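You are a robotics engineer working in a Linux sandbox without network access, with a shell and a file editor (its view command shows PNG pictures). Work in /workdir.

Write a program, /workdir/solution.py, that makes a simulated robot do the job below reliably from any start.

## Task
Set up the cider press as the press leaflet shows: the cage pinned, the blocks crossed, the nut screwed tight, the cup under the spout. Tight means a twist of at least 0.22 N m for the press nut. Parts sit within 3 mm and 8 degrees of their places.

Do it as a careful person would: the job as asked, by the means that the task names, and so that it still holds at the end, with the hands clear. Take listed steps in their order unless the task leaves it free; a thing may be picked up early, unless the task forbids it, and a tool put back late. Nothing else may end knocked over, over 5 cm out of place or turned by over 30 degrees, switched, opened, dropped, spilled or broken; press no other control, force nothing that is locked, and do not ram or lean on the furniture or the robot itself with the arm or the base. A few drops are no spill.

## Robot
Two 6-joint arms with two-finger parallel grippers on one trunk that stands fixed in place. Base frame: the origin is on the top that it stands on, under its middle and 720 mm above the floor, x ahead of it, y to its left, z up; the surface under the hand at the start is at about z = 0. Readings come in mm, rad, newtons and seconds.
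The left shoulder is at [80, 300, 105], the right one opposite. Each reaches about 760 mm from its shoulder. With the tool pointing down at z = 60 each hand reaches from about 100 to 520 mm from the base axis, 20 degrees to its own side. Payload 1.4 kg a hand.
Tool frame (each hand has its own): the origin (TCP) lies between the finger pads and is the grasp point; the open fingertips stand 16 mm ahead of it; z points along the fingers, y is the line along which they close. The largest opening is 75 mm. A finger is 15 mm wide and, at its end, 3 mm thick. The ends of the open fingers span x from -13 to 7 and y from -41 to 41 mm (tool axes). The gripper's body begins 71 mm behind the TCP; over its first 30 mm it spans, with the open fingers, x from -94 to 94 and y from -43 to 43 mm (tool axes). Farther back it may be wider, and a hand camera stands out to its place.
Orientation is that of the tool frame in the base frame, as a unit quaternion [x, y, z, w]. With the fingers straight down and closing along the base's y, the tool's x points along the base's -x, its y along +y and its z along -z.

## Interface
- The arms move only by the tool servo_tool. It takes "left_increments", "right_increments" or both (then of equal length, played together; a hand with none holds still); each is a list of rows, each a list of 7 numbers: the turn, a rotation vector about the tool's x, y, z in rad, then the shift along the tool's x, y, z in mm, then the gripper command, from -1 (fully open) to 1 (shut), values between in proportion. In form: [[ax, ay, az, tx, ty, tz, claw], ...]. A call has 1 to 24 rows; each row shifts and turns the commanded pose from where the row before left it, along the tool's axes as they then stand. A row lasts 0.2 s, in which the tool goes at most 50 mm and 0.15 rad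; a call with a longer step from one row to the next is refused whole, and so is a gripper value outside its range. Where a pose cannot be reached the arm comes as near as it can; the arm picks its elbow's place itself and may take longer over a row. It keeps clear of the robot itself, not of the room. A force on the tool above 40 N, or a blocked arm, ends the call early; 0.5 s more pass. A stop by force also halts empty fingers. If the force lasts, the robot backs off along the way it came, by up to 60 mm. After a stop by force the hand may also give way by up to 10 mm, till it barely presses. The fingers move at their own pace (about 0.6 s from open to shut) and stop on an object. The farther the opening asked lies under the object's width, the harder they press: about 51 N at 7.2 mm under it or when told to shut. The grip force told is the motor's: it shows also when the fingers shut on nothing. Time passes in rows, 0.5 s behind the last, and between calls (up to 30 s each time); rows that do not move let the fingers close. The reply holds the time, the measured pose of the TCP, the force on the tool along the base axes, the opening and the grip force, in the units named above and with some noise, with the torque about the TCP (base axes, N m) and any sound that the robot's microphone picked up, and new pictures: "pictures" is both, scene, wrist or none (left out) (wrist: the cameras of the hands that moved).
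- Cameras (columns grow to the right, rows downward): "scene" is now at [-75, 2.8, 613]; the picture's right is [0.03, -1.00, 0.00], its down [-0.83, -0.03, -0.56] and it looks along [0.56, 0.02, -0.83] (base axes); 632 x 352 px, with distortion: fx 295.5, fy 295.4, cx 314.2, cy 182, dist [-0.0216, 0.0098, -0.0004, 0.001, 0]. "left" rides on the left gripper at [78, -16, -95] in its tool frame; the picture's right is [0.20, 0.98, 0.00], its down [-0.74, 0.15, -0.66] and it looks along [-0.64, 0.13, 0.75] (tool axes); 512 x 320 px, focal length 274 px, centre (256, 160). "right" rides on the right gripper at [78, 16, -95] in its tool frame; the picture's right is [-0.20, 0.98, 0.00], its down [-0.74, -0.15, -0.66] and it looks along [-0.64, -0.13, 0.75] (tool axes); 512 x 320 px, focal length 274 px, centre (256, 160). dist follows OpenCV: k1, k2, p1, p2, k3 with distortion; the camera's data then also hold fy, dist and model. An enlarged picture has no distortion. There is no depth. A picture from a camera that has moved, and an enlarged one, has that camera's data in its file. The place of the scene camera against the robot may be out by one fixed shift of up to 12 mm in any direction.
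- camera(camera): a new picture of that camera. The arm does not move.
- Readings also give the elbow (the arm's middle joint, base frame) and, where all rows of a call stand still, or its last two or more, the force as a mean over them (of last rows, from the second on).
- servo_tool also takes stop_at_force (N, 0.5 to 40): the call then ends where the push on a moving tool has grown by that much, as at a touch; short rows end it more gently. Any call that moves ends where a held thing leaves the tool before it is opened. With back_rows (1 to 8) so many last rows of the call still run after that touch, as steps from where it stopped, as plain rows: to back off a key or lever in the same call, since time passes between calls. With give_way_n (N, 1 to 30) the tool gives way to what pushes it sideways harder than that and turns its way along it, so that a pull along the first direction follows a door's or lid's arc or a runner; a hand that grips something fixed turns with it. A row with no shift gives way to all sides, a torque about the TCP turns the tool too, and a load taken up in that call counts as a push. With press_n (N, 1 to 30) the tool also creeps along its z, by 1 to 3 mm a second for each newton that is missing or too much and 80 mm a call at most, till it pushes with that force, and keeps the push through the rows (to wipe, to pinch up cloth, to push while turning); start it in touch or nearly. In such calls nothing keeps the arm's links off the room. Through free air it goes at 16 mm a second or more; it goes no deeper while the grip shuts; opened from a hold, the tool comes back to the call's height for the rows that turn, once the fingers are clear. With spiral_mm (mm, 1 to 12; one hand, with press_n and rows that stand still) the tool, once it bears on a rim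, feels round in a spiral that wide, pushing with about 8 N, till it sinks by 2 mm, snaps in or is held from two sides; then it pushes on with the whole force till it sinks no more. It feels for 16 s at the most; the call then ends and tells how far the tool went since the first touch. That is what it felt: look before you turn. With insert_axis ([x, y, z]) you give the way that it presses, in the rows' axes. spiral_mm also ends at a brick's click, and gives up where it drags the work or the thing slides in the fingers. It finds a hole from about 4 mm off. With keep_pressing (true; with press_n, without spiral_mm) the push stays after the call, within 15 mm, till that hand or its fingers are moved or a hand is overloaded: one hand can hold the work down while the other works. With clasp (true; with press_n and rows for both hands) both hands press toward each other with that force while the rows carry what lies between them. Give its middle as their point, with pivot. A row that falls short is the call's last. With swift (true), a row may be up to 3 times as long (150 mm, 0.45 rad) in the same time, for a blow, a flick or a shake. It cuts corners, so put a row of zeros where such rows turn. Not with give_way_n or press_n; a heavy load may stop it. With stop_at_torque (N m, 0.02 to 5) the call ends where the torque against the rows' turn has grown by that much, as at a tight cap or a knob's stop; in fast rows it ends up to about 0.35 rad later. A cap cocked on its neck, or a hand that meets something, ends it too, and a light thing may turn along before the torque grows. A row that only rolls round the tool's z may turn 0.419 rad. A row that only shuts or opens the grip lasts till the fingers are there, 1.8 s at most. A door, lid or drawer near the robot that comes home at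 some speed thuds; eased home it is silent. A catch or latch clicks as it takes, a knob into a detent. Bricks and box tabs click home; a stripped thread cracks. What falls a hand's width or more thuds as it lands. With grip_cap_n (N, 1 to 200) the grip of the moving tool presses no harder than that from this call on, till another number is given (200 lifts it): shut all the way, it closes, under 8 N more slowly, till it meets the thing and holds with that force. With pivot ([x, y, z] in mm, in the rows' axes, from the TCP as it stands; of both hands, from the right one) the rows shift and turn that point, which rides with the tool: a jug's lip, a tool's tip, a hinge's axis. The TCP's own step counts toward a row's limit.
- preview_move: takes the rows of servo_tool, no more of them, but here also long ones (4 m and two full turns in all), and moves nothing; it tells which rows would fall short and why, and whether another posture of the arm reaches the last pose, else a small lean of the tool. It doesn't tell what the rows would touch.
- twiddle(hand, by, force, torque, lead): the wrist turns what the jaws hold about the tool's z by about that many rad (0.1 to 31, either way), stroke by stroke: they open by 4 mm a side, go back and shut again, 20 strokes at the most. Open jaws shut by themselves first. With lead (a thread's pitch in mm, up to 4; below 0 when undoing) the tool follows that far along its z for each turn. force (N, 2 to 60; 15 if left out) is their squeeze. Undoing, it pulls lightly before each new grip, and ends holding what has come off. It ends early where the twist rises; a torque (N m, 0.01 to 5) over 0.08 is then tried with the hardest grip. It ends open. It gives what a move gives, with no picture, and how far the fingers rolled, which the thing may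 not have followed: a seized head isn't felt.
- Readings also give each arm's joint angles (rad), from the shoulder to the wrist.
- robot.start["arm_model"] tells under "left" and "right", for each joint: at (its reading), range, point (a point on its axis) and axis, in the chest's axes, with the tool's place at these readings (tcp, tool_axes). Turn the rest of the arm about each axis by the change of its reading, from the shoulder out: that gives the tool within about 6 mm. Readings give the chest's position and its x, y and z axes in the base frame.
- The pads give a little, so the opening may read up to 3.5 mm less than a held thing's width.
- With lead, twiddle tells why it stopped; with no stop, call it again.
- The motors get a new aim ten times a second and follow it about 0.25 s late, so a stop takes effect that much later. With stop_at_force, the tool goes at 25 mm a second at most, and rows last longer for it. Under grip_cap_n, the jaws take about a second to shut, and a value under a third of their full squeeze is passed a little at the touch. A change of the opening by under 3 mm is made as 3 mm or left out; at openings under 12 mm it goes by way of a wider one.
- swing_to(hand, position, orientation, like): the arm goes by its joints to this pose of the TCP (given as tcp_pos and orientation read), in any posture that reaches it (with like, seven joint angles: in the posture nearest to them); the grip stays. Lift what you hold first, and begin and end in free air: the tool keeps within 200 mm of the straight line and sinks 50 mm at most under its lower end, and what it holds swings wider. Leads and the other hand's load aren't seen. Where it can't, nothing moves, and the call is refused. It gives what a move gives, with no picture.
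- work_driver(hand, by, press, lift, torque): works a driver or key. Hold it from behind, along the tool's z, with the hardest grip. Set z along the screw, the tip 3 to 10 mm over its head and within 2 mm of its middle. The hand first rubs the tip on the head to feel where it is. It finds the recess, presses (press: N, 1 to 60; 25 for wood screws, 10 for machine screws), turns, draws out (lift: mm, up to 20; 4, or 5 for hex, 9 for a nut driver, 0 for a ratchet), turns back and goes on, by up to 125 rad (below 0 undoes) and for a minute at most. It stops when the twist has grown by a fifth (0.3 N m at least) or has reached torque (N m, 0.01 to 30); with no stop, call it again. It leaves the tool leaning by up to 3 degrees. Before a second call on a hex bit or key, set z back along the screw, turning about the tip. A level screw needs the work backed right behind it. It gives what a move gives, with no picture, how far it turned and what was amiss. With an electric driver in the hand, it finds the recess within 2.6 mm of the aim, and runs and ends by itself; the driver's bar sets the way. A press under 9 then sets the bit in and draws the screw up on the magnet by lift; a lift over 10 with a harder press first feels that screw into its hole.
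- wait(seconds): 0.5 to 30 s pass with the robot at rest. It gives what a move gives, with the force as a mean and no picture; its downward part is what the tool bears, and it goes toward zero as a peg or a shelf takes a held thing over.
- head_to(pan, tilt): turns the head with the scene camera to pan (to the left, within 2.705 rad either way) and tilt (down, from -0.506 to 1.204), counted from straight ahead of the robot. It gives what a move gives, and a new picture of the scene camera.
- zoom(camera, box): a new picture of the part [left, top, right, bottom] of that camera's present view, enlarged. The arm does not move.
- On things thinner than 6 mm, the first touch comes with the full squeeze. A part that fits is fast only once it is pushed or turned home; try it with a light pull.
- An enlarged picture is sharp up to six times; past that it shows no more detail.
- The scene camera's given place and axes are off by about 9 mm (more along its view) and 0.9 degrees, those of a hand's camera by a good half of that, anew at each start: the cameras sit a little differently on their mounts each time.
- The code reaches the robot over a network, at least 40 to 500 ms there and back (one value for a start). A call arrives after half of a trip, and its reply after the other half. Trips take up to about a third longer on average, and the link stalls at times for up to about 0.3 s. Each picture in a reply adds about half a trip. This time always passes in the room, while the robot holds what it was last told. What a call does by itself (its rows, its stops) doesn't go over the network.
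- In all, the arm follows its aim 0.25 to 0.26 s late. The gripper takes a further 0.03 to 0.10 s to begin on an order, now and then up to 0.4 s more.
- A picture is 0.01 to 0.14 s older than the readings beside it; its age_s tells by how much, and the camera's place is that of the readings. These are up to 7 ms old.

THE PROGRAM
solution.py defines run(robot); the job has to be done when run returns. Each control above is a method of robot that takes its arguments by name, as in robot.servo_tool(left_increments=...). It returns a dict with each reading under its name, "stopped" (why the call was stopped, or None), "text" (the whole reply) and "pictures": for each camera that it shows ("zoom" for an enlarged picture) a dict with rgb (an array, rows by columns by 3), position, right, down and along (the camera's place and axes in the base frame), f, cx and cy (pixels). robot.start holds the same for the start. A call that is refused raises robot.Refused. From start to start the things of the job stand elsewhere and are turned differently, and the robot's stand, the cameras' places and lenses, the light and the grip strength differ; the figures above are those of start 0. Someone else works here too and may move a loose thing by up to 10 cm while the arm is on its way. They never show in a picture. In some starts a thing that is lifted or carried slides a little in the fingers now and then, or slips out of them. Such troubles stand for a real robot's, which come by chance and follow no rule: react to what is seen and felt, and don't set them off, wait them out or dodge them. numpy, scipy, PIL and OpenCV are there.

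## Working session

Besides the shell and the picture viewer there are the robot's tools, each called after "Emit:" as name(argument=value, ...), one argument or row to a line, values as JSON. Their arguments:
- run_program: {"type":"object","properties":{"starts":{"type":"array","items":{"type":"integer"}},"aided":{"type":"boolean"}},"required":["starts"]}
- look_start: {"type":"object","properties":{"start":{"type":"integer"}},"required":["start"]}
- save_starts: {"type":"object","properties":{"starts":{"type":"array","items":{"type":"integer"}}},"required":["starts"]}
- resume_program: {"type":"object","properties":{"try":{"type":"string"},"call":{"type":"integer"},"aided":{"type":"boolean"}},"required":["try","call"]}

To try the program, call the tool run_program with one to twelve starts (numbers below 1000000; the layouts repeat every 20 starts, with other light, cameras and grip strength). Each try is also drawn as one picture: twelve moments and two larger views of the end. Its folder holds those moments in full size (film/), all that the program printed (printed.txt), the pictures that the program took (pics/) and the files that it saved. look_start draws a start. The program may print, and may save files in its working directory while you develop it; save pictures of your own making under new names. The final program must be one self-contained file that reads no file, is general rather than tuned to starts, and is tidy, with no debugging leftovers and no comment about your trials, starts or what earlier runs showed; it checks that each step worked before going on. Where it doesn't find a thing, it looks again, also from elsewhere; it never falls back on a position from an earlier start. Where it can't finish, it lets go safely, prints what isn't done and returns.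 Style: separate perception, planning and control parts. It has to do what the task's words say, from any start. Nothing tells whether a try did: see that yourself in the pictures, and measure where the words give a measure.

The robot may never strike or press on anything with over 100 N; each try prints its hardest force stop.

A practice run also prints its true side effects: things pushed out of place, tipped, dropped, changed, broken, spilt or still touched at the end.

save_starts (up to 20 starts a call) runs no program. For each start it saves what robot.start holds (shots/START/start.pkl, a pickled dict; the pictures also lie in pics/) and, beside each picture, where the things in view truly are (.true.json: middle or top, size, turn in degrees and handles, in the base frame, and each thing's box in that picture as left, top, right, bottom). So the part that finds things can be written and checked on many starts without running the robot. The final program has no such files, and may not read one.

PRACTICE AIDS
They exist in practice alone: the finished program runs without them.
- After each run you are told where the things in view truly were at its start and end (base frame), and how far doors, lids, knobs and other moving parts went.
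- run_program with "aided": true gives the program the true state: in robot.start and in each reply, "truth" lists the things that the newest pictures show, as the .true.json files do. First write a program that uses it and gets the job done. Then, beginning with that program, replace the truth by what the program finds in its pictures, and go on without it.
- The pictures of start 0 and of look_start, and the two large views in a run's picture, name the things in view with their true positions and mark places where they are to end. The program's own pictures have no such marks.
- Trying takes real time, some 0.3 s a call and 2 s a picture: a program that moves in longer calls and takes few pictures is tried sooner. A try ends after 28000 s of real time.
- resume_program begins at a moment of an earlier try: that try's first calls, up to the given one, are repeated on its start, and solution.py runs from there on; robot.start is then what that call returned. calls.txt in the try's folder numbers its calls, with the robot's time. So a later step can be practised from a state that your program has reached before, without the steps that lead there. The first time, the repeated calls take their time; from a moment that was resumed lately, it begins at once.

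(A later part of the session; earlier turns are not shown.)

```bash
cd /workdir; cat src/c_vision.py src/d_search.py
```

```text
# ======================================================================================
# Perception: edges of shapes in pictures
# ======================================================================================

class Picture:
    """A picture without distortion, as smoothed channels of brightness, redness and yellowness."""

    def __init__(self, data, camera):
        self.camera, self.rgb = camera, np.asarray(data["rgb"])
        self.f, self.middle = float(data["f"]), np.array([data["cx"], data["cy"]], float) - 0.5
        self.height, self.width = self.rgb.shape[:2]
        u, _, v = np.linalg.svd(np.array([data["right"], data["down"], data["along"]], float).T)
        self.told = pose(data["position"], u @ v)
        logs = np.log(cv2.GaussianBlur(self.rgb.astype(np.float32), (0, 0), 0.7) + 25)
        self.channels = cv2.transform(logs, np.array([[0.35, 0.45, 0.2], [1.5, -1.5, 0], [0, 1, -1]], np.float32))

    def project(self, eye, points):
        local = (np.asarray(points, float) - eye[:3, 3]) @ eye[:3, :3]
        depth = np.maximum(local[..., 2], 1.0)
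        return local[..., :2] / depth[..., None] * self.f + self.middle, depth

    def rays(self, eye, pixels):
        flat = (np.asarray(pixels, float) - self.middle) / self.f
        return np.concatenate([flat, np.ones(flat.shape[:-1] + (1,))], -1) @ eye[:3, :3].T

    def holds(self, pixels, border=2):
        return ((pixels > border) & (pixels < [self.width - 1 - border, self.height - 1 - border])).all(-1)

    def steps_across(self, pixels, normals, looks, reach):
        """Edge strength (0 to 1) at each whole pixel of offset along the normals, and the exact offsets."""
        across = np.arange(-reach - 3, reach + 4)
        tangents = normals[:, ::-1] * [1, -1]
        strip = 0
        for side in (-1.5, 0, 1.5):
            at = (pixels + side * tangents)[:, None] + across[None, :, None] * normals[:, None]
            strip = strip + cv2.remap(self.channels, at.astype(np.float32), None, cv2.INTER_LINEAR,
                                      borderMode=cv2.BORDER_REPLICATE) / 3
        step = strip[:, 2:] - strip[:, :-2]
        size = np.sqrt((step ** 2).sum(-1))
        wrong = ((looks == DARK)[:, None] & (step[..., 0] < 0)) | ((looks == RED)[:, None] & (step[..., 1] > 0))
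        size = np.where(wrong, 0.2 * size, size)
        before, here, after = size[:, 1:-3], size[:, 2:-2], size[:, 3:-1]
        sharp = np.maximum(here - 0.25 * (size[:, :-4] + size[:, 4:]), 0) ** 2
        strength = np.where((here >= before) & (here > after), sharp / (sharp + 0.045 ** 2), 0) * (0.75 + 0.25 * here / (here + 0.3))
        return strength, across[3:-3] + 0.5 * (before - after) / np.minimum(before - 2 * here + after, -1e-6).clip(max=-1e-6)


def merged_picture(parts):
    """One picture from enlarged parts of the same view; later parts cover earlier ones."""
    f = max(part["f"] for part in parts)
    base, grow = parts[0], f / parts[0]["f"]
    size = np.round(np.array(base["rgb"].shape[1::-1]) * grow).astype(int)
    middle = np.array([base["cx"], base["cy"]]) * grow
    rgb = np.zeros((size[1], size[0], 3), np.uint8)
    for part in parts:
        scale = f / part["f"]
        corner = middle - 0.5 - scale * (np.array([part["cx"], part["cy"]]) - 0.5)
        cv2.warpAffine(np.ascontiguousarray(part["rgb"]), np.column_stack([scale * np.eye(2), corner]), tuple(size),
                       rgb, cv2.INTER_CUBIC, cv2.BORDER_TRANSPARENT)
    return Picture({**base, "rgb": rgb, "f": f, "cx": middle[0], "cy": middle[1]}, "scene")


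def shown_edges(shape, eye_at):
    """Which edges face an eye at this place in the shape's frame, and which are outlines."""
    toward = unit(eye_at - (shape.a + shape.b) / 2)
    facing1, facing2 = (toward * shape.n1).sum(1), (toward * shape.n2).sum(1)
    outline = (facing1 > 0) != (facing2 > 0)
    return np.nonzero(outline | (~shape.smooth & (np.minimum(facing1, facing2) > 0.08)))[0], outline


class Samples:
    """Points along the edges of a shape that a picture should show."""

    def __init__(self, shape, T, picture, eye, blockers=(), most=260):
        eye_local = apply(inv(T), eye[:3, 3])
        shown, outline = shown_edges(shape, eye_local)
        (a, depth_a), (b, depth_b) = (picture.project(eye, apply(T, p[shown])) for p in (shape.a, shape.b))
        ahead = np.minimum(depth_a, depth_b) > 15
        outside = ((np.maximum(a, b) < 0) | (np.minimum(a, b) > [picture.width, picture.height])).any(1)
        lengths = np.linalg.norm(b - a, axis=1) * ahead
        whole, lengths = lengths.sum(), lengths * ~outside
        self.spacing = max(3.0, lengths.sum() / (1.6 * most))
        k, share = spread_over(lengths, self.spacing)
        index = shown[k]
        local = shape.a[index] + share[:, None] * (shape.b - shape.a)[index]
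        points = apply(T, local)
        pixels, depth = picture.project(eye, points)
        outward = (shape.n1 + shape.n2)[index]
        keep = picture.holds(pixels)
        self.framed = keep.sum() * self.spacing / max(whole, 1.0)
        keep[keep] = ~shape.solids.hide(local[keep], eye_local, -0.6)
        self.in_view = keep.sum()
        for solids, margin in blockers:
            keep[keep] = ~solids.hide(points[keep], eye[:3, 3], margin)
        normals = unit((b - a)[k][:, ::-1] * [1, -1])
        beyond = picture.project(eye, apply(T, local + 0.2 * outward))[0] - pixels
        normals *= np.where((beyond * normals).sum(1) < 0, -1, 1)[:, None]
        self.index, self.share, self.local, self.points = index[keep], share[keep], local[keep], points[keep]
        self.pixels, self.depth, self.normals = pixels[keep], depth[keep], normals[keep]
        self.outline = outline[self.index]
        self.look = np.where(self.outline, shape.look[self.index], PLAIN)
        self.weight = shape.weight[self.index] * np.where(self.outline, 1, 0.6)
        self.scale = picture.f / self.depth
        flat = (self.pixels - picture.middle) / picture.f
        pull = np.column_stack([self.normals, -(self.normals * flat).sum(1)]) * self.scale[:, None] @ eye[:3, :3].T
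        self.jacobian = np.hstack([pull, np.cross(self.points, pull)])

    def __len__(self):
        return len(self.index)

    def tint(self, picture):
        """The usual step of each channel from outside the outline to inside it."""
        spots, across = self.pixels[self.outline], (self.scale[:, None] * self.normals)[self.outline]
        if not len(spots):
            return np.zeros(3)
        inside, outside = (cv2.remap(picture.channels, at[None].astype(np.float32), None, cv2.INTER_LINEAR)[0]
                           for at in (spots - 3 * across, spots + 10 * across))
        return np.median(inside - outside, axis=0)


def edge_maps(channels, spread, floor=0.05):
    """Eight maps, one for each direction of the edge normal, of how near such an edge lies."""
    gx, gy = (cv2.Sobel(channels, cv2.CV_32F, *d, scale=0.25) for d in ((1, 0), (0, 1)))
    xx, yy, xy = (gx * gx).sum(-1), (gy * gy).sum(-1), (gx * gy).sum(-1)
    size, angle = np.sqrt(xx + yy), 0.5 * np.arctan2(2 * xy, xx - yy)
    sharp = np.maximum(size - cv2.GaussianBlur(size, (0, 0), 2.5), 0) ** 2
    strength = sharp / (sharp + (floor / 2) ** 2)
    sector = np.round(angle * 16 / np.pi).astype(np.int8) % 16
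    kernel = cv2.getStructuringElement(cv2.MORPH_ELLIPSE, (2 * spread + 1,) * 2)
    maps = []
    for k in range(8):
        share = np.roll(np.array([1, 0.9, 0.35] + [0] * 11 + [0.35, 0.9], np.float32), 2 * k)
        near = cv2.GaussianBlur(cv2.dilate(strength * share[sector], kernel), (0, 0), 0.7 * spread)
        maps.append(near - 0.5 * cv2.blur(near, (10 * spread + 1,) * 2))
    return maps


def sectors(normals):
    return np.round(np.arctan2(normals[:, 1], normals[:, 0]) * 8 / np.pi).astype(int) % 8


def peaks(score, count, apart):
    """The best few maxima of a map as (value, column, row)."""
    score, found = score.copy(), []
    for _ in range(count):
        _, value, _, (x, y) = cv2.minMaxLoc(score)
        found.append((value, x, y))
        cv2.circle(score, (x, y), apart, -9, -1)
    return found


def likely_shifts(picture, samples, shift_cov, slack):
    """Shifts in the picture that lay the samples on edges; `slack` is the misfit left after shifting."""
    shrink = float(np.clip(slack / 1.5, 1, 4))
    reach = int(min(3.2 * math.sqrt(np.linalg.eigvalsh(shift_cov)[1]), 260) / shrink) + 2
    spots = samples.pixels / shrink
    corner = np.floor(spots.min(0)) - reach
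    size = (np.ceil(spots.max(0)) - corner).astype(int) + reach + 2
    source = picture.channels if shrink < 1.3 else cv2.GaussianBlur(picture.channels, (0, 0), 0.4 * shrink)
    patch = cv2.warpAffine(source, np.array([[shrink, 0, corner[0] * shrink], [0, shrink, corner[1] * shrink]]),
                           tuple(size), flags=cv2.WARP_INVERSE_MAP | cv2.INTER_LINEAR, borderMode=cv2.BORDER_REPLICATE)
    maps, span = edge_maps(patch, 1 if slack < 1.5 else 2), 2 * reach + 1
    score = np.zeros((span, span), np.float32)
    for (x, y), k, weight in zip(np.round(spots - corner).astype(int) - reach, sectors(samples.normals), samples.weight):
        score += weight * maps[k][y:y + span, x:x + span]
    shifts = np.stack(np.meshgrid(*[np.arange(-reach, reach + 1) * shrink] * 2), -1)
    far = ((shifts @ np.linalg.inv(shift_cov)) * shifts).sum(-1)
    best = peaks((score / samples.weight.sum() - 0.004 * far).astype(np.float32), 3, 4)
    return [shifts[y, x] for value, x, y in best if value >= best[0][0] - 0.08]


class Fit:
    """Where a picture shows a shape. Twists are the shape's, against the eye, in the shape's own axes."""

    SCATTER = np.vstack([np.zeros(6), np.random.default_rng(0).normal(size=(39, 6))])

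    def __init__(self, shape, T, picture, eye, cov, blockers=(), shifts=True):
        self.shape, self.prior, self.picture, self.eye, self.blockers = shape, T, picture, eye, blockers
        self.cov, self.stiffness = cov, np.linalg.inv(cov + 1e-10 * np.eye(6))
        self.pose, self.twist, self.match, self.seen, self.score = T, np.zeros(6), 0.0, 0.0, -1.0
        self.samples = samples = Samples(shape, T, picture, eye, blockers)
        if len(samples) < 10:
            return
        starts = self.starts(samples) if shifts else [(np.zeros(6), cov)]
        tries = [self.refine(start, spread, 40) for start, spread in starts]
        tries = [t for t in tries if t]
        result = max(tries, key=lambda t: t["score"]) if tries else None
        for reach in (5, 3):
            result = result and self.refine(result["twist"], result["cov"] * 30, 8 if reach > 3 else 1, reach)
        if result:
            self.__dict__.update(result)

    def starts(self, samples):
        J = samples.jacobian @ adjoint(self.prior)
        if np.sqrt(((J @ self.cov) * J).sum(1)).mean() < 3.5:
            return [(np.zeros(6), self.cov)]
        middle, step = samples.local.mean(0), np.diag([0.1] * 3 + [0.001] * 3)
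        here = self.picture.project(self.eye, apply(self.prior, middle))[0]
        A = np.array([(self.picture.project(self.eye, apply(moved(self.prior, d), middle))[0] - here) / d.sum()
                      for d in step]).T
        shift_cov = A @ self.cov @ A.T + 4 * np.eye(2)
        gain = self.cov @ A.T @ np.linalg.inv(shift_cov)
        left = self.cov - gain @ A @ self.cov
        slack = math.sqrt(max(((J @ left) * J).sum(1).mean() - 3.5, 0.5))
        return [(gain @ shift, left) for shift in likely_shifts(self.picture, samples, shift_cov, slack)]

    def refine(self, start, spread, count, reach=None):
        """Draws `count` scattered guesses onto the nearest edges and keeps the best."""
        T = moved(self.prior, start)
        samples = Samples(self.shape, T, self.picture, self.eye, self.blockers)
        if len(samples) < 10:
            return None
        J = samples.jacobian @ adjoint(T)
        values, vectors = np.linalg.eigh(spread)
        guesses = self.SCATTER[:count] @ (vectors * np.sqrt(values.clip(0))).T
        sigma = np.sqrt(((J @ spread) * J).sum(1).mean())
        reach = reach or int(np.clip(3 * sigma + 2, 4, 36))
        strength, offset = self.picture.steps_across(samples.pixels, samples.normals, samples.look, reach)
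        order = np.argsort(-strength, axis=1)[:, :2 + reach // 5]
        strength, offset = (np.take_along_axis(v, order, 1).astype(np.float32) for v in (strength, offset))
        noise = np.hypot(0.45, 0.22 * samples.scale)
        trust = samples.weight * np.minimum(samples.spacing / samples.scale / 6, 1) / noise ** 2
        outer = (J[:, :, None] * J[:, None]).reshape(-1, 36)
        for widening in np.geomspace(max(reach / 6, 0.8), 0.3, 7 if count > 1 else 4):
            width = np.hypot(widening, 1.5 * noise).astype(np.float32)
            miss = (offset - (guesses @ J.T).astype(np.float32)[..., None]) / width[:, None]
            pull = strength ** 2 * np.exp(-0.5 * miss ** 2)
            total = pull.sum(-1)
            weight = trust * total / (total + 0.3)
            information = (weight @ outer).reshape(-1, 6, 6)
            drive = (weight * (pull * offset).sum(-1) / (total + 1e-9)) @ J
            guesses = np.linalg.solve(information + self.stiffness, (drive - self.stiffness @ start)[..., None])[..., 0]
        miss = (offset - (guesses @ J.T)[..., None]) / (2 * noise[:, None])
        hit = (strength * np.exp(-0.5 * miss ** 2)).max(-1)
        match = hit @ samples.weight / samples.weight.sum()
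        far = (((start + guesses) @ self.stiffness) * (start + guesses)).sum(1)
        score = match - 0.003 * far
        k = score.argmax()
        found = moved(T, guesses[k])
        return {"pose": found, "twist": twist_between(self.prior, found), "match": match[k], "score": score[k],
                "far": far[k], "information": information[k], "drive": drive[k] + information[k] @ start,
                "cov": np.linalg.inv(information[k] + self.stiffness), "samples": samples, "hit": hit[k],
                "seen": len(samples) / max(samples.in_view, 1)}


def mark_shows(kind, T, picture, eye, blockers):
    """How strongly the edges that tell a kind from its look-alikes show at this pose."""
    samples = Samples(kind.mark, T, picture, eye, [(kind.shape.solids.at(T), -0.8), *blockers], most=80)
    if len(samples) < 6:
        return 0.35
    strength = picture.steps_across(samples.pixels, samples.normals, samples.look, 1 + int(samples.scale.mean()))[0]
    return strength.max(1) @ samples.weight / samples.weight.sum()


# ======================================================================================
# Perception: searching the table for a shape
# ======================================================================================

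TEMPLATE_POINTS, EDGE_LEVELS = 42, 6


@functools.lru_cache(None)
def template(shape, direction):
    """Points on the edges that show from a direction, about the shape's centre, and the edges' directions."""
    toward = unit(direction)
    eye_at = shape.centre + 700 * toward
    shown, outline = shown_edges(shape, eye_at)
    along = (shape.b - shape.a)[shown]
    lengths = np.linalg.norm(np.cross(along, toward), axis=1) * (shape.weight * np.where(outline, 1, 0.6))[shown]
    k, share = spread_over(lengths, lengths.sum() / 160)
    points = shape.a[shown[k]] + share[:, None] * along[k]
    seen = np.nonzero(~shape.solids.hide(points, eye_at, -0.6))[0]
    chosen = seen[np.linspace(0, len(seen) - 1, TEMPLATE_POINTS).astype(int)]
    return points[chosen] - shape.centre, along[k[chosen]]


class TopView:
    """A picture's edges, laid on level planes over a box of a floor; arrays are indexed by x, then y."""

    def __init__(self, picture, eye, box, cell, contrast, floor):
        self.picture, self.eye, self.cell, self.box, self.floor = picture, eye, cell, np.array(box, float), floor
        self.eye_at = eye[:3, 3] - floor * UP
        self.cells = ((self.box[1] - self.box[0]) / cell).astype(int) + 1
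        self.rim = 52 if cell < 4 else 40
        corner, size = self.box[0] - self.rim * cell, self.cells + 2 * self.rim
        heights = np.arange(0, min(45 * cell, 0.55 * self.eye_at[2]) + cell, cell)
        spots = corner + cell * np.arange(size.max())[:, None]
        spots = [self.eye_at[:2] + (spots - self.eye_at[:2]) * self.eye_at[2] / (self.eye_at[2] - z) for z in heights]
        ends = np.array([s[n, [0, 1]] for s in (spots[0], spots[-1]) for n in (0, size - 1)])
        origin, fine = np.maximum(ends.min(0), corner - 200), cell / 2
        self.size = tuple(((np.minimum(ends.max(0), corner + size * cell + 200) - origin) / fine).astype(int)[::-1])
        self.index = [[np.round((s[:size[a], a] - origin[a]) / fine).astype(int) for a in (0, 1)] for s in spots]
        lens = np.array([[picture.f, 0, picture.middle[0]], [0, picture.f, picture.middle[1]], [0, 0, 1]])
        self.to_picture = lens @ eye[:3, :3].T @ np.column_stack([[0, fine, 0], [fine, 0, 0], [*origin, 0] - self.eye_at])
        blur = 0.3 * fine * picture.f / norm([*self.box.mean(0), 0] - self.eye_at)
        flat = self.flattened(cv2.GaussianBlur(picture.channels, (0, 0), blur), cv2.BORDER_REPLICATE)
        maps = [np.clip(m * EDGE_LEVELS / 0.85 + 1.2, 0, EDGE_LEVELS).astype(np.uint8) for m in edge_maps(flat, 2, contrast)]
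        self.layers = np.array([[m.take(i, 0, mode="clip").take(k, 1, mode="clip") for m in maps] for i, k in self.index])

    def flattened(self, image, border):
        return cv2.warpPerspective(image, self.to_picture, self.size, borderMode=border,
                                   flags=cv2.WARP_INVERSE_MAP | cv2.INTER_LINEAR)

    def erase(self, solids):
        """Lets what these solids cover in the picture count neither for nor against a shape."""
        free = np.ones((self.picture.height, self.picture.width), np.uint8)
        for pixels, depth in zip(*self.picture.project(self.eye, solids.corners)):
            if depth.min() > 20:
                outline = cv2.convexHull(pixels.astype(np.int32))
                cv2.fillConvexPoly(free, outline, 0)
                cv2.polylines(free, [outline], True, 0, 5)
        free = self.flattened(free, cv2.BORDER_CONSTANT)
        for layer, (i, k) in zip(self.layers, self.index):
            keep = free.take(i, 0, mode="clip").take(k, 1, mode="clip")
            layer *= keep
            layer += 2 - 2 * keep

    def search(self, shape, turns, count):
        """The likeliest few poses of a shape that touches the floor in one of these orientations."""
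        heights = [-((shape.hull - shape.centre) @ R[2]).min() for R in turns]
        tiles = np.ceil(self.cells * self.cell / max(0.42 * self.eye_at[2], 100)).astype(int)
        cuts = [np.linspace(0, cells, n + 1).astype(int) for cells, n in zip(self.cells, tiles)]
        found = []
        for (i0, i1), (k0, k1) in itertools.product(*(zip(c, c[1:]) for c in cuts)):
            windows = np.lib.stride_tricks.sliding_window_view(self.layers, (i1 - i0, k1 - k0), (2, 3))
            middle = self.box[0] + self.cell * np.array([i0 + i1, k0 + k1]) / 2
            for R, z in zip(turns, heights):
                toward = unit(self.eye_at - [*middle, z])
                points, along = (v @ R.T for v in template(shape, tuple(np.round(4 * toward @ R))))
                along = along[:, :2] - along[:, 2:] * toward[:2] / toward[2]
                i, k = np.round(points[:, :2] / self.cell).astype(int).clip(-self.rim, self.rim).T + self.rim
                layer = np.round((points[:, 2] + z) / self.cell).astype(int).clip(0, len(windows) - 1)
                score = windows[layer, sectors(along * [1, -1]), i + i0, k + k0].sum(0, dtype=np.uint8)
                for value, k, i in peaks(score, 1 if len(turns) > 3 else 3, 4):
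                    found.append((value, np.array([*(self.box[0] + self.cell * np.array([i + i0, k + k0])), z]), R))
        poses = []
        for _, centre, R in sorted(found, key=lambda f: -f[0])[:60 * count]:
            T = pose(centre + self.floor * UP - R @ shape.centre, R)
            moves = [np.linalg.norm(apply(T - other, shape.hull), axis=1).max() for other in poses]
            if min(moves, default=np.inf) > 0.17 * shape.radius + 8 and sum(m < shape.radius for m in moves) < 3:
                poses.append(T)
            if len(poses) == count:
                break
        return poses


@functools.lru_cache(None)
def orientations(kind, tilted):
    """The ways that a thing of this kind may stand: level, or tilted by a board's edge."""
    fineness = kind.cell * (3.2 if tilted else 2.2) / kind.shape.levers[2]
    count = math.ceil(2 * np.pi / kind.folds / fineness) if kind.folds else 1
    yaws = [rz(2 * np.pi * n / count / max(kind.folds, 1)) for n in range(count)]
    if not tilted:
        return [R for R in yaws if kind is not LEAFLET or R[0, 0] > 0.5]
    rings = round(kind.lean / max(0.14, 5 / kind.shape.radius))
    return [rot(kind.lean * ring / (rings + 0.3) * rz(a)[0]) @ R for ring in range(1, rings + 1)
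            for a in np.arange(6 * ring) * np.pi / (3 * ring) for R in yaws]


@functools.lru_cache(None)
def fallen_orientations(kind):
    """The ways that a thing of this kind may lie after a fall."""
    count = math.ceil(2 * np.pi * kind.shape.radius / (2.6 * kind.cell))
    leans = [np.eye(3)] + [rot(0.22 * rz(a)[0]) for a in np.arange(4) * np.pi / 2]
    return [rz(2 * np.pi * n / count) @ lean @ facing_down(down) for down in kind.falls for lean in leans for n in range(count)]


def variances(shift, turn):
    return np.diag(np.concatenate([np.broadcast_to(shift, 3), np.broadcast_to(turn, 3)]) ** 2.0)


def about(centre, cov):
    """The covariance of a pose's twist, from that of a twist about a point of it."""
    A = adjoint(pose(centre))
    return A @ cov @ A.T


def sighting_cov(shape, T, eye, across, along, turn):
    """A covariance that is wide along the line of sight."""
    ray = unit(apply(inv(T), eye[:3, 3]) - shape.centre)
    cov = variances(across, turn)
    cov[:3, :3] += along ** 2 * np.outer(ray, ray)
    return about(shape.centre, cov)


class Finder:
    """Searches one picture for things that lie within a box, on floors at these heights."""

    def __init__(self, picture, eye, box, blockers, floors=(0,)):
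        self.picture, self.eye, self.box, self.floors = picture, eye, box, floors
        self.blockers, self.views = list(blockers), {}

    def view(self, kind, floor):
        key = (kind.cell, kind.contrast, floor)
        if key not in self.views:
            self.views[key] = TopView(self.picture, self.eye, self.box, *key)
            self.views[key].erase(Solids.joined([solids for solids, _ in self.blockers]))
        return self.views[key]

    def explain(self, solids):
        self.blockers.append((solids, -0.3))
        for view in self.views.values():
            view.erase(solids)

    def fit(self, kind, T):
        """The fit near a pose, with its evidence: the match, lowered where little shows or the colour is wrong."""
        turn = 0.02 + 3.5 / kind.shape.radius if kind in PARTS else [0.01, 0.01, 0.03]
        cov = sighting_cov(kind.shape, T, self.eye, 3 if kind in PARTS else 5, 12, turn)
        fit = Fit(kind.shape, T, self.picture, self.eye, cov, self.blockers, shifts=False)
        fit.evidence = fit.score * min(1.0, 0.5 + 0.75 * fit.seen * min(1.0, fit.samples.framed + 0.3))
        if fit.match and kind.colour and not kind.colour(*fit.samples.tint(self.picture)):
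            fit.evidence *= 0.7
        if kind.lean:
            fit.evidence -= min(0.07 * (tilt(fit.pose) / kind.lean) ** 2, 0.08)
        return fit

    def mark(self, kind, T):
        return mark_shows(kind, T, self.picture, self.eye, self.blockers)

    def best(self, kind, known, tilted, fallen):
        """The best fit of a kind, apart from those at the known places."""
        fit = self.best_of(kind, known, orientations(kind, False))
        if tilted and kind.lean and fit.evidence < 0.68:
            fit = max(fit, self.best_of(kind, known, orientations(kind, True)), key=lambda f: f.evidence)
        fits = [fit]
        if fallen and kind.falls:
            fits.append(self.best_of(kind, known, fallen_orientations(kind)))
        elif kind in BOARDS:
            fits += [self.fit(kind, fit.pose @ pose(R=rz(n * np.pi / 2))) for n in (1, 2, 3)]
        elif kind is PRESS:
            turned = [fit.pose @ pose(R=rz(a)) for a in np.radians(np.arange(0, 360, 2))]
            fits = [self.fit(kind, max(turned, key=lambda T: self.mark(kind, T)))]
        return max(fits, key=lambda f: f.evidence)

    def best_of(self, kind, known, turns):
        count = 14 if kind in BOARDS or len(turns) > 300 else 7
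        fits = [self.fit(kind, T) for floor in self.floors for T in self.view(kind, floor).search(kind.shape, turns, count)]
        for fit, place in itertools.product(fits, known):
            centre = apply(fit.pose, kind.shape.centre)
            if norm(np.cross(unit(centre - self.eye[:3, 3]), place - centre)) < 14:
                fit.evidence = 0.0
        return max(fits, key=lambda f: f.evidence)
```

```bash
cd /workdir; cat src/e_world.py src/f_watch.py
```

```text
# ======================================================================================
# Perception: one estimate of the cameras, the arms' errors and the things
# ======================================================================================

class Filter:
    """A Kalman filter over named poses and vectors. A pose's error is a twist in its own axes.
    A linear function of the errors is a list of terms (name, matrix)."""

    def __init__(self):
        self.value, self.slot, self.cov = {}, {}, np.zeros((0, 0))

    def add(self, key, value, cov):
        if key not in self.slot:
            self.slot[key] = slice(len(self.cov), len(self.cov) + len(cov))
            self.cov = np.pad(self.cov, (0, len(cov)))
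        self.value[key] = value
        self.fade(key, 0.0, cov)

    def fade(self, key, keep, cov):
        """Keeps a share of an error and adds an independent one."""
        slot = self.slot[key]
        self.cov[slot] *= keep
        self.cov[:, slot] *= keep
        self.cov[slot, slot] += cov

    def matrix(self, terms):
        H = np.zeros((len(terms[0][1]), len(self.cov)))
        for key, block in terms:
            H[:, self.slot[key]] += block
        return H

    def shake(self, terms, cov):
        """Adds one error that several values share; the terms tell what it does to each."""
        G = self.matrix([(key, block.T) for key, block in terms])
        self.cov += G.T @ cov @ G

    def spread(self, terms):
        H = self.matrix(terms)
        return H @ self.cov @ H.T

    def redefine(self, key, value, terms):
        A = np.eye(len(self.cov))
        A[self.slot[key]] = self.matrix(terms)
        self.value[key], self.cov = value, A @ self.cov @ A.T

    def update(self, terms, information, drive):
        """Takes in a measurement of the terms; `drive` is its information times its value."""
        H = self.matrix(terms)
        shared = self.cov @ H.T
        gain = shared @ np.linalg.inv(np.eye(len(H)) + information @ H @ shared)
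        step, cov = gain @ drive, self.cov - gain @ information @ shared.T
        self.cov = (cov + cov.T) / 2
        for key, value in self.value.items():
            change = step[self.slot[key]]
            self.value[key] = moved(value, change) if value.ndim == 2 else value + change


class Thing:
    def __init__(self, kind):
        self.kind, self.shape, self.hand = kind, kind.shape, None
        self.lost, self.fallen = False, False  # not where it was believed to be; slipped out of the fingers
        self.fitted, self.threaded = kind is PRESS, False  # a part of the press; on the spindle's thread
        self.share, self.misses = 0.0, 0  # how much of it the last picture could show; pictures in a row that lacked it


def read_pose(readings, hand):
    return pose(readings[hand + "_tcp_pos"], Rotation.from_quat(readings[hand + "_orientation"]).as_matrix())


def error_basis(q):
    """How offsets, gain errors and sag turn into errors of the joint angles."""
    sag = np.zeros((6, 3))
    sag[1, 0], sag[2, 1], sag[3, 2] = math.sin(q[1]), math.sin(q[1] + q[2]), math.sin(q[1] + q[2] + q[3])
    return np.hstack([np.eye(6), np.diag(q - [0, 0.4, 1.4, 1, np.pi / 2, 0]), sag])


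class World:
    """Where everything truly is, as far as the readings and the pictures tell."""

    PLAY = variances(0.7, 0.0035)

    def __init__(self, start):
        self.filter, self.things, self.told_mount, self.told_shift = Filter(), [], {}, {hand: [] for hand in SIDE}
        self.read, self.q, self.gap = {}, {}, {}
        self.filter.add("scene", np.eye(4), variances(11.0, 0.012))
        for hand in SIDE:
            turn = read_pose(start, hand)[:3, :3].T @ Picture(start["pictures"][hand], hand).told[:3, :3]
            self.told_mount[hand] = pose(CAMERA_AT * [1, SIDE[hand], 1], turn)
            self.filter.add((hand, "mount"), self.told_mount[hand], variances([3.5, 3.5, 5], 0.007))
            self.filter.add((hand, "joints"), np.zeros(15), np.diag([0.025] * 6 + [0.012] * 9) ** 2)
            self.filter.add((hand, "play"), np.zeros(6), self.PLAY)
        self.take(start)

    def take(self, readings):
        for hand in SIDE:
            self.gap[hand] = readings[hand + "_finger_gap"]
            self.arm_at(hand, read_pose(readings, hand), np.delete(readings[hand + "_joint angles"], 2))

    def take_picture(self, picture):
        """A hand's picture tells where that arm has come to rest, but for a fixed shift against its readings."""
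        hand = picture.camera
        T = picture.told @ inv(self.told_mount[hand])
        self.told_shift[hand].append((T - self.read[hand])[:3, 3])
        self.arm_at(hand, shifted(T, -np.median(self.told_shift[hand], axis=0)), self.q[hand])

    def arm_at(self, hand, T, q):
        way = twist_between(self.read.get(hand, T), T)
        way = norm(way[:3]) + 150 * norm(way[3:])
        keep = math.exp(-way / 150) * (0.97 if way > 1 else 1)
        self.filter.value[hand, "play"] *= keep
        self.filter.fade((hand, "play"), keep, (1 - keep ** 2) * self.PLAY)
        exact = inverse(hand, T)
        self.read[hand], self.q[hand] = T, q if exact is None or abs(exact - q).max() > 0.1 else exact

    # ---- the arms

    def joint_error(self, hand, q):
        return error_basis(q) @ self.filter.value[hand, "joints"]

    def joints(self, hand):
        return self.q[hand] + self.joint_error(hand, self.q[hand])

    def tool(self, hand):
        return moved(forward(hand, self.joints(hand)), self.filter.value[hand, "play"])

    def joints_to_read(self, hand, q):
        return q - self.joint_error(hand, q - self.joint_error(hand, q))

    def pose_to_read(self, hand, T):
        """What the arm reads when its tool is truly at a pose; None if that is out of reach."""
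        q = inverse(hand, moved(T, -self.filter.value[hand, "play"]))
        return None if q is None else forward(hand, self.joints_to_read(hand, q))

    def tool_terms(self, hand):
        frames = link_frames(hand, self.joints(hand))
        return [((hand, "joints"), joint_twists(hand, frames) @ error_basis(self.q[hand])),
                ((hand, "play"), adjoint(frames[-1]))]

    def doubt(self, hand):
        """The standard error of the tool's place."""
        A = adjoint(inv(self.tool(hand)))[:3]
        return math.sqrt(np.linalg.eigvalsh(self.filter.spread([(key, A @ J) for key, J in self.tool_terms(hand)]))[2])

    def robot_solids(self, hands=SIDE):
        return Solids.joined([solids for hand in hands for solids in (
            arm_solids(hand, self.joints(hand)), gripper_solids(hand, round(self.gap[hand])).at(self.tool(hand)))])

    # ---- the cameras

    def eye(self, picture):
        if picture.camera == "scene":
            return picture.told @ self.filter.value["scene"]
        return self.tool(picture.camera) @ self.filter.value[picture.camera, "mount"]

    def eye_terms(self, picture):
        own = adjoint(self.eye(picture))
        if picture.camera == "scene":
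            return [("scene", own)]
        return self.tool_terms(picture.camera) + [((picture.camera, "mount"), own)]

    # ---- the things

    def of_kind(self, *kinds):
        return [thing for thing in self.things if thing.kind in kinds]

    def pose(self, thing):
        T = self.filter.value[thing]
        return self.tool(thing.hand) @ T if thing.hand else T

    def centre(self, thing):
        return apply(self.pose(thing), thing.shape.centre)

    def solids(self, thing):
        return thing.shape.solids.at(self.pose(thing))

    def seen_terms(self, thing, picture):
        """The twist of a thing against a picture's eye, in the thing's axes."""
        A = adjoint(inv(self.pose(thing)))
        carried = self.tool_terms(thing.hand) if thing.hand else []
        return ([(thing, np.eye(6))] + [(key, A @ J) for key, J in carried]
                + [(key, -A @ J) for key, J in self.eye_terms(picture)])

    def slack(self, thing, shift, turn=None):
        """A covariance for a thing's pose; a held thing turns about the pads. A round thing's spin is left as it is."""
        turn = shift / thing.shape.levers if turn is None else np.ones(3) * turn
        pivot = apply(inv(self.filter.value[thing]), PAD) if thing.hand else thing.shape.centre
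        return about(pivot, variances(shift, turn * [1, 1, 1 if thing.kind.folds else 1e-3]))

    def loosen(self, thing, shift, turn=None):
        self.filter.fade(thing, 1.0, self.slack(thing, shift, turn))

    def jolt(self, shift, turn):
        """The press may have slid on the table, with all that is fitted to it."""
        for press in self.of_kind(PRESS):
            terms = [(thing, adjoint(inv(self.pose(thing)) @ self.pose(press))) for thing in self.things if thing.fitted]
            self.filter.shake(terms, variances([shift, shift, 0], [0, 0, turn]))

    def add(self, kind, T):
        thing = Thing(kind)
        self.filter.add(thing, T, self.slack(thing, 30, 0.15))
        self.things.append(thing)
        return thing

    def turn_frame(self, thing, spin):
        """Names a thing's pose anew, after a known turn or one that leaves it the same."""
        self.filter.redefine(thing, self.filter.value[thing] @ spin, [(thing, adjoint(inv(spin)))])

    def attach(self, thing, hand, grip):
        """From now on the thing rides with the tool, which aimed at this pose on it; the fingers have centred it."""
        off = apply(inv(self.tool(hand)) @ self.pose(thing) @ grip, PAD) - PAD
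        in_hand = pose(off * [1, 0, 1]) @ inv(grip)
        thing.hand, thing.fitted, A = hand, False, adjoint(inv(in_hand) @ pose(PAD))
        self.filter.add(thing, in_hand, A @ variances([1.3, 0.5, 1.3], [0.02, 0.03, 0.03]) @ A.T)

    def detach(self, thing):
        T = self.pose(thing)
        terms = [(thing, np.eye(6))] + [(key, adjoint(inv(T)) @ J) for key, J in self.tool_terms(thing.hand)]
        thing.hand = None
        self.filter.redefine(thing, T, terms)
        self.loosen(thing, 0.7, 0.02)

    def measure(self, terms, fit, picture, floor=0.25):
        """Takes in a fit. The floor stands for the errors of the shape itself."""
        shape, eye = fit.shape, self.eye(picture)
        depth = norm(apply(fit.pose, shape.centre) - eye[:3, 3])
        error = sighting_cov(shape, fit.pose, eye, floor, floor * depth / shape.radius, 1.5 * floor / shape.levers)
        soften = np.linalg.inv(np.eye(6) + fit.information @ error)
        self.filter.update(terms, soften @ fit.information, soften @ fit.drive)

    def ground(self, points):
        boards = [self.solids(board) for board in self.of_kind(*BOARDS)]
        return Solids.joined(boards).top_under(points) if boards else np.zeros(len(points))

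    def touch_down(self, thing, ground, error):
        """Takes in that a thing touches a ground, which is given as a function of points."""
        T = self.pose(thing)
        points = apply(T, thing.shape.skin)
        gaps = points[:, 2] - ground(points)
        lowest = (adjoint(inv(pose(points[gaps.argmin()]))) @ adjoint(T))[2:3]
        self.filter.update([(thing, lowest)], np.array([[error ** -2]]), np.array([-gaps.min() * error ** -2]))

    def rest(self, thing):
        """Takes in that a thing rests on the table, on a board or in a pin holder."""
        self.touch_down(thing, lambda points: 6.0, 8.0)
        T = self.pose(thing)
        points = apply(T, thing.shape.skin[thing.shape.skin[:, 2] < 5])
        heights = np.array([self.ground(points + [x, y, 0]) for x, y in ((0, 0), (8, 0), (-8, 0), (0, 8), (0, -8))])
        if thing.kind not in PARTS:
            height, errors = 0.0, [0.3, 0.002, 0.002]
        elif thing.kind is PIN and tilt(T) < 0.3:
            height, errors = BOARD_TOP, [1.0, 0.02, 0.02]
        elif np.ptp(heights) < 2 and tilt(T) < 0.14:
            height, errors = heights.mean(), [4.0, 0.012, 0.012]
        else:
            return self.touch_down(thing, lambda points: self.ground(points).clip(max=17), 5.0)
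        information = np.diag(np.array(errors) ** -2.0)
        self.filter.update([(thing, adjoint(pose(R=T[:3, :3]))[2:5])], information,
                           information @ [height - T[2, 3], T[1, 2], -T[0, 2]])


# ======================================================================================
# Perception: taking pictures, following known things and finding missing ones
# ======================================================================================

TABLE = ((60, -580), (660, 580))
SPOTS = np.array([[x, y, 15.0] for x in range(100, 600, 40) for y in range(-540, 541, 40)])
MODEL_ERROR = {LEAFLET: 3.0, CAGE_BOARD: 1.2, BLOCK_BOARD: 2.5, CUP: 0.4}
GOOD_MATCH, SURE_FIND, LIKELY_FIND = 0.42, 0.64, 0.48


class Watcher:
    def __init__(self, robot, world):
        self.robot, self.world = robot, world
        self.scene = robot.start["pictures"]["scene"]
        self.unseen, self.fallen = SPOTS, set()

    # ---- pictures

    def aim_head(self):
        self.scene = self.robot.head_to(pan=0.0, tilt=1.0)["pictures"]["scene"]

    def zoom(self, middle, half_width):
        height, width = self.scene["rgb"].shape[:2]
        half = np.array([1, height / width]) * min(half_width, width / 2)
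        middle = np.clip(middle, half, [width, height] - half)
        return self.robot.zoom(camera="scene", box=[float(v) for v in (*(middle - half), *(middle + half))])["pictures"]["zoom"]

    def scene_picture(self, point, radius):
        """An enlarged view of a ball round a point."""
        view = Picture(self.scene, "scene")
        middle, depth = view.project(self.world.eye(view), point)
        return Picture(self.zoom(middle, max(1.8 * radius * view.f / depth, view.width / 12)), "scene")

    def table_picture(self):
        height, width = self.scene["rgb"].shape[:2]
        middle, f = np.array([width, height]) / 2, self.scene["f"]
        spots = [(u * wide, v) for v, wide in ((-0.3, 0.85), (0.13, 1)) for u in (-0.68, 0.68, 0)]
        return merged_picture([self.zoom(middle, width / 2)] + [self.zoom(middle + f * np.array(s), 0.44 * f) for s in spots])

    def hand_picture(self, hand):
        picture = Picture(self.robot.camera(camera=hand)["pictures"][hand], hand)
        self.world.take_picture(picture)
        return picture

    def robot_blockers(self, picture):
        world, own = self.world, picture.camera
        if own == "scene":
            return [(world.robot_solids(), 2 + max(world.doubt(hand) for hand in SIDE) / 2)]
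        return [(fingers_shape(world.gap[own]).solids.at(world.tool(own)), 1.5),
                (world.robot_solids([hand for hand in SIDE if hand != own]), 6)]

    # ---- following known things

    def calibrate(self, picture):
        """The fingers in a hand's own picture tell how the camera sits on the hand."""
        world, hand = self.world, picture.camera
        eye, tool = world.eye(picture), world.tool(hand)
        terms = [((hand, "mount"), -adjoint(inv(tool) @ eye))]
        fit = Fit(fingers_shape(world.gap[hand]), tool, picture, eye, world.filter.spread(terms) + variances(0.3, 0.002))
        if fit.match > GOOD_MATCH:
            world.measure(terms, fit, picture, 0.3)

    def observe(self, picture, focus=(), most=5):
        """Corrects the estimate by a picture. Returns the things that it clearly shows; marks those that it lacks."""
        world, robot = self.world, self.robot_blockers(picture)
        eye, size = world.eye(picture), {}
        for thing in (thing for thing in world.things if not thing.lost):
            pixels, depth = picture.project(eye, apply(world.pose(thing), thing.shape.skin[::5]))
            inside = pixels[picture.holds(pixels) & (depth > 20)]
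            if len(inside) > 2 and thing.kind is not LEAFLET:
                size[thing] = np.ptp(inside, axis=0).sum() / (4 if thing.kind in BOARDS else 1)
        others = sorted((thing for thing in size if thing not in focus and size[thing] > 45), key=lambda t: -size[t])
        chosen = others[:max(most - len(focus), 2)] + [thing for thing in focus if thing in size]
        self.register(picture, [thing for thing in size if not thing.hand], robot)
        return [thing for thing in sorted(chosen, key=lambda t: (t in focus and not t.fitted, -size[t]))
                if self.follow(thing, picture, robot + self.neighbours(thing, size), thing in focus)]

    def neighbours(self, thing, things):
        return [(Solids.joined([self.world.solids(t) for t in things if t is not thing and not t.lost] + [STAND]), -0.3)]

    def register(self, picture, things, blockers):
        """Where the eye's place is still in doubt, all things in view are first matched as one."""
        world, eye = self.world, self.world.eye(picture)
        if not things:
            return
        anchor = min(things, key=lambda thing: norm(world.centre(thing) - apply(eye, [0, 0, 200])))
        T, terms = world.pose(anchor), world.seen_terms(anchor, picture)
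        cov = world.filter.spread(terms)
        if np.trace(about(-anchor.shape.centre, cov)[:3, :3]) > 7 ** 2:
            group = Group([(thing.shape, inv(T) @ world.pose(thing)) for thing in things])
            fit = Fit(group, T, picture, eye, cov, blockers)
            if fit.match > 0.25:
                world.measure(terms, fit, picture, 1.5)

    def follow(self, thing, picture, blockers, closely):
        """Fits one thing; one that is watched closely is also sought a little way off. Tells whether it shows."""
        world = self.world
        if thing.kind in PARTS:
            world.loosen(thing, 0.15)
        T, eye, terms = world.pose(thing), world.eye(picture), world.seen_terms(thing, picture)
        cov = world.filter.spread(terms) + world.slack(thing, 0.5)
        fit = Fit(thing.shape, T, picture, eye, cov, blockers)
        samples = fit.samples
        if len(samples) < 16:
            return False
        share = len(samples) / samples.in_view * samples.framed
        for wider in ((3, 0.12), (8, 0.3)) if thing.hand else ((4, None),):
            if closely and thing.kind in PARTS and share > 0.2 and fit.match < 0.62:
                again = Fit(thing.shape, T, picture, eye, cov + world.slack(thing, *wider), blockers)
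                if again.match > max(fit.match + 0.1 + 0.05 * thing.fitted, 0.5):
                    world.loosen(thing, *wider)
                    fit = again
        thing.share = share
        if share > 0.3 and fit.match < 0.25:
            thing.misses += 1
            if thing.kind in PARTS and not (thing.hand or thing.threaded):
                thing.lost |= share > 0.4 and (fit.match < 0.15 or not thing.fitted)
        if fit.match < GOOD_MATCH - 0.08 * (thing.kind not in PARTS) or (not closely and len(samples) < 30 and share < 0.6):
            return False
        world.measure(terms, fit, picture, MODEL_ERROR.get(thing.kind, 0.25))
        thing.misses = 0
        return True

    def look(self, hand, focus=()):
        return self.observe(self.hand_picture(hand), focus)

    def zoom_on(self, point, radius, focus=()):
        return self.observe(self.scene_picture(point, radius), focus)

    def sees(self, hand, thing):
        """Tells whether a hand's camera shows a thing where it is believed to be, or else the head's."""
        return thing in self.look(hand, [thing]) or thing in self.zoom_on(self.world.centre(thing), thing.shape.radius + 25, [thing])

    def inspect(self, hand, thing, landmarks=()):
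        """Looks at a thing from two sides, with a hand and with the head. Tells whether either shows it."""
        focus = [*landmarks, thing]
        return thing in self.look(hand, focus) + self.zoom_on(self.world.centre(thing), thing.shape.radius + 25, focus)

    def find_turn(self, thing, picture):
        """Finds how a thing with two folds has been turned about its axis."""
        world, eye = self.world, self.world.eye(picture)
        blockers = self.robot_blockers(picture) + self.neighbours(thing, world.things)
        T = world.pose(thing)
        fits = [Fit(thing.shape, T @ pose(R=rz(a)), picture, eye, variances([1.5, 1.5, 2], [0.02, 0.02, 0.12]),
                    blockers, shifts=False) for a in np.arange(16) * np.pi / 16]
        best = max(fits, key=lambda fit: fit.score * min(1.0, 0.4 + fit.seen))
        if best.match > GOOD_MATCH:
            world.turn_frame(thing, pose(R=rz(heading(inv(T) @ best.pose))))
            world.loosen(thing, 0.2, [0, 0, 0.06])
        return best.match > GOOD_MATCH

    # ---- finding missing things

    def missing(self):
        return [kind for kind in KINDS if len(self.world.of_kind(kind)) < kind.count]

    def survey(self):
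        """Checks all known things in a picture of the whole table and searches it for the others."""
        world, picture = self.world, self.table_picture()
        for thing in world.things:
            thing.lost, thing.share = False, 0.0
        shown = self.observe(picture, world.things)
        gone = [thing for thing in world.of_kind(*PARTS) if thing.lost or (thing.share > 0.4 and not thing.fitted)]
        gone += [press for press in world.of_kind(PRESS) if press.misses > 2]
        world.things = [thing for thing in world.things if thing in shown or thing.hand or thing not in gone]
        self.unseen = SPOTS
        self.search(picture, TABLE)

    def search_fall(self, point):
        """Looks round a place over which something has fallen; by the press it may lie on top of other things."""
        by_press = any(norm((self.world.pose(press)[:3, 3] - point)[:2]) < 170 for press in self.world.of_kind(PRESS))
        self.search(self.scene_picture(point * [1, 1, 0] + 50 * UP, 140), (point[:2] - 150, point[:2] + 150),
                    (0, 50, 110, 155) if by_press else (0,))

    def search(self, picture, box, floors=(0,)):
        world, eye, robot = self.world, self.world.eye(picture), self.robot_blockers(picture)
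        finder = Finder(picture, eye, box, robot + [(world.solids(thing), -0.3) for thing in world.things
                                                    if thing.kind not in BOARDS], floors)
        found = []
        for kinds, least, tilted in ((KINDS[:-2], SURE_FIND, False), (KINDS, LIKELY_FIND, True)):
            for kind in kinds:
                while kind in self.missing() and (thing := self.find(finder, kind, least, tilted)):
                    found.append(thing)
        for thing in sorted(found, key=lambda t: t.kind in PARTS):
            if len(floors) == 1 or all(norm((world.centre(thing) - world.pose(p)[:3, 3])[:2]) > 110 for p in world.of_kind(PRESS)):
                world.rest(thing)
        spots = self.unseen
        covered = ~picture.holds(picture.project(eye, spots)[0], 25) | ((spots[:, :2] < box[0]) | (spots[:, :2] > box[1])).any(1)
        for solids, margin in finder.blockers:
            covered |= solids.hide(spots, eye[:3, 3], margin + 10)
        taken = Solids.joined([STAND] + [world.solids(thing) for thing in world.of_kind(PRESS, LEAFLET)]).top_under(spots) > 0
        self.unseen = spots[covered & ~taken]

    def find(self, finder, kind, least, tilted):
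        world, picture = self.world, finder.picture
        known = [world.centre(thing) for thing in world.of_kind(kind)]
        fit = finder.best(kind, known, tilted or kind in self.fallen, kind in self.fallen)
        if fit.evidence < least:
            return None
        if kind in HALVES and all(half in self.missing() for half in HALVES):
            kind = max(HALVES, key=lambda half: finder.mark(half, fit.pose))
        thing = world.add(kind, world.eye(picture) @ inv(finder.eye) @ fit.pose)
        fit.drive = fit.drive - fit.information @ fit.twist
        world.measure(world.seen_terms(thing, picture), fit, picture, MODEL_ERROR.get(kind, 0.25))
        if kind not in BOARDS:
            finder.explain(kind.shape.solids.at(fit.pose))
        return thing
```

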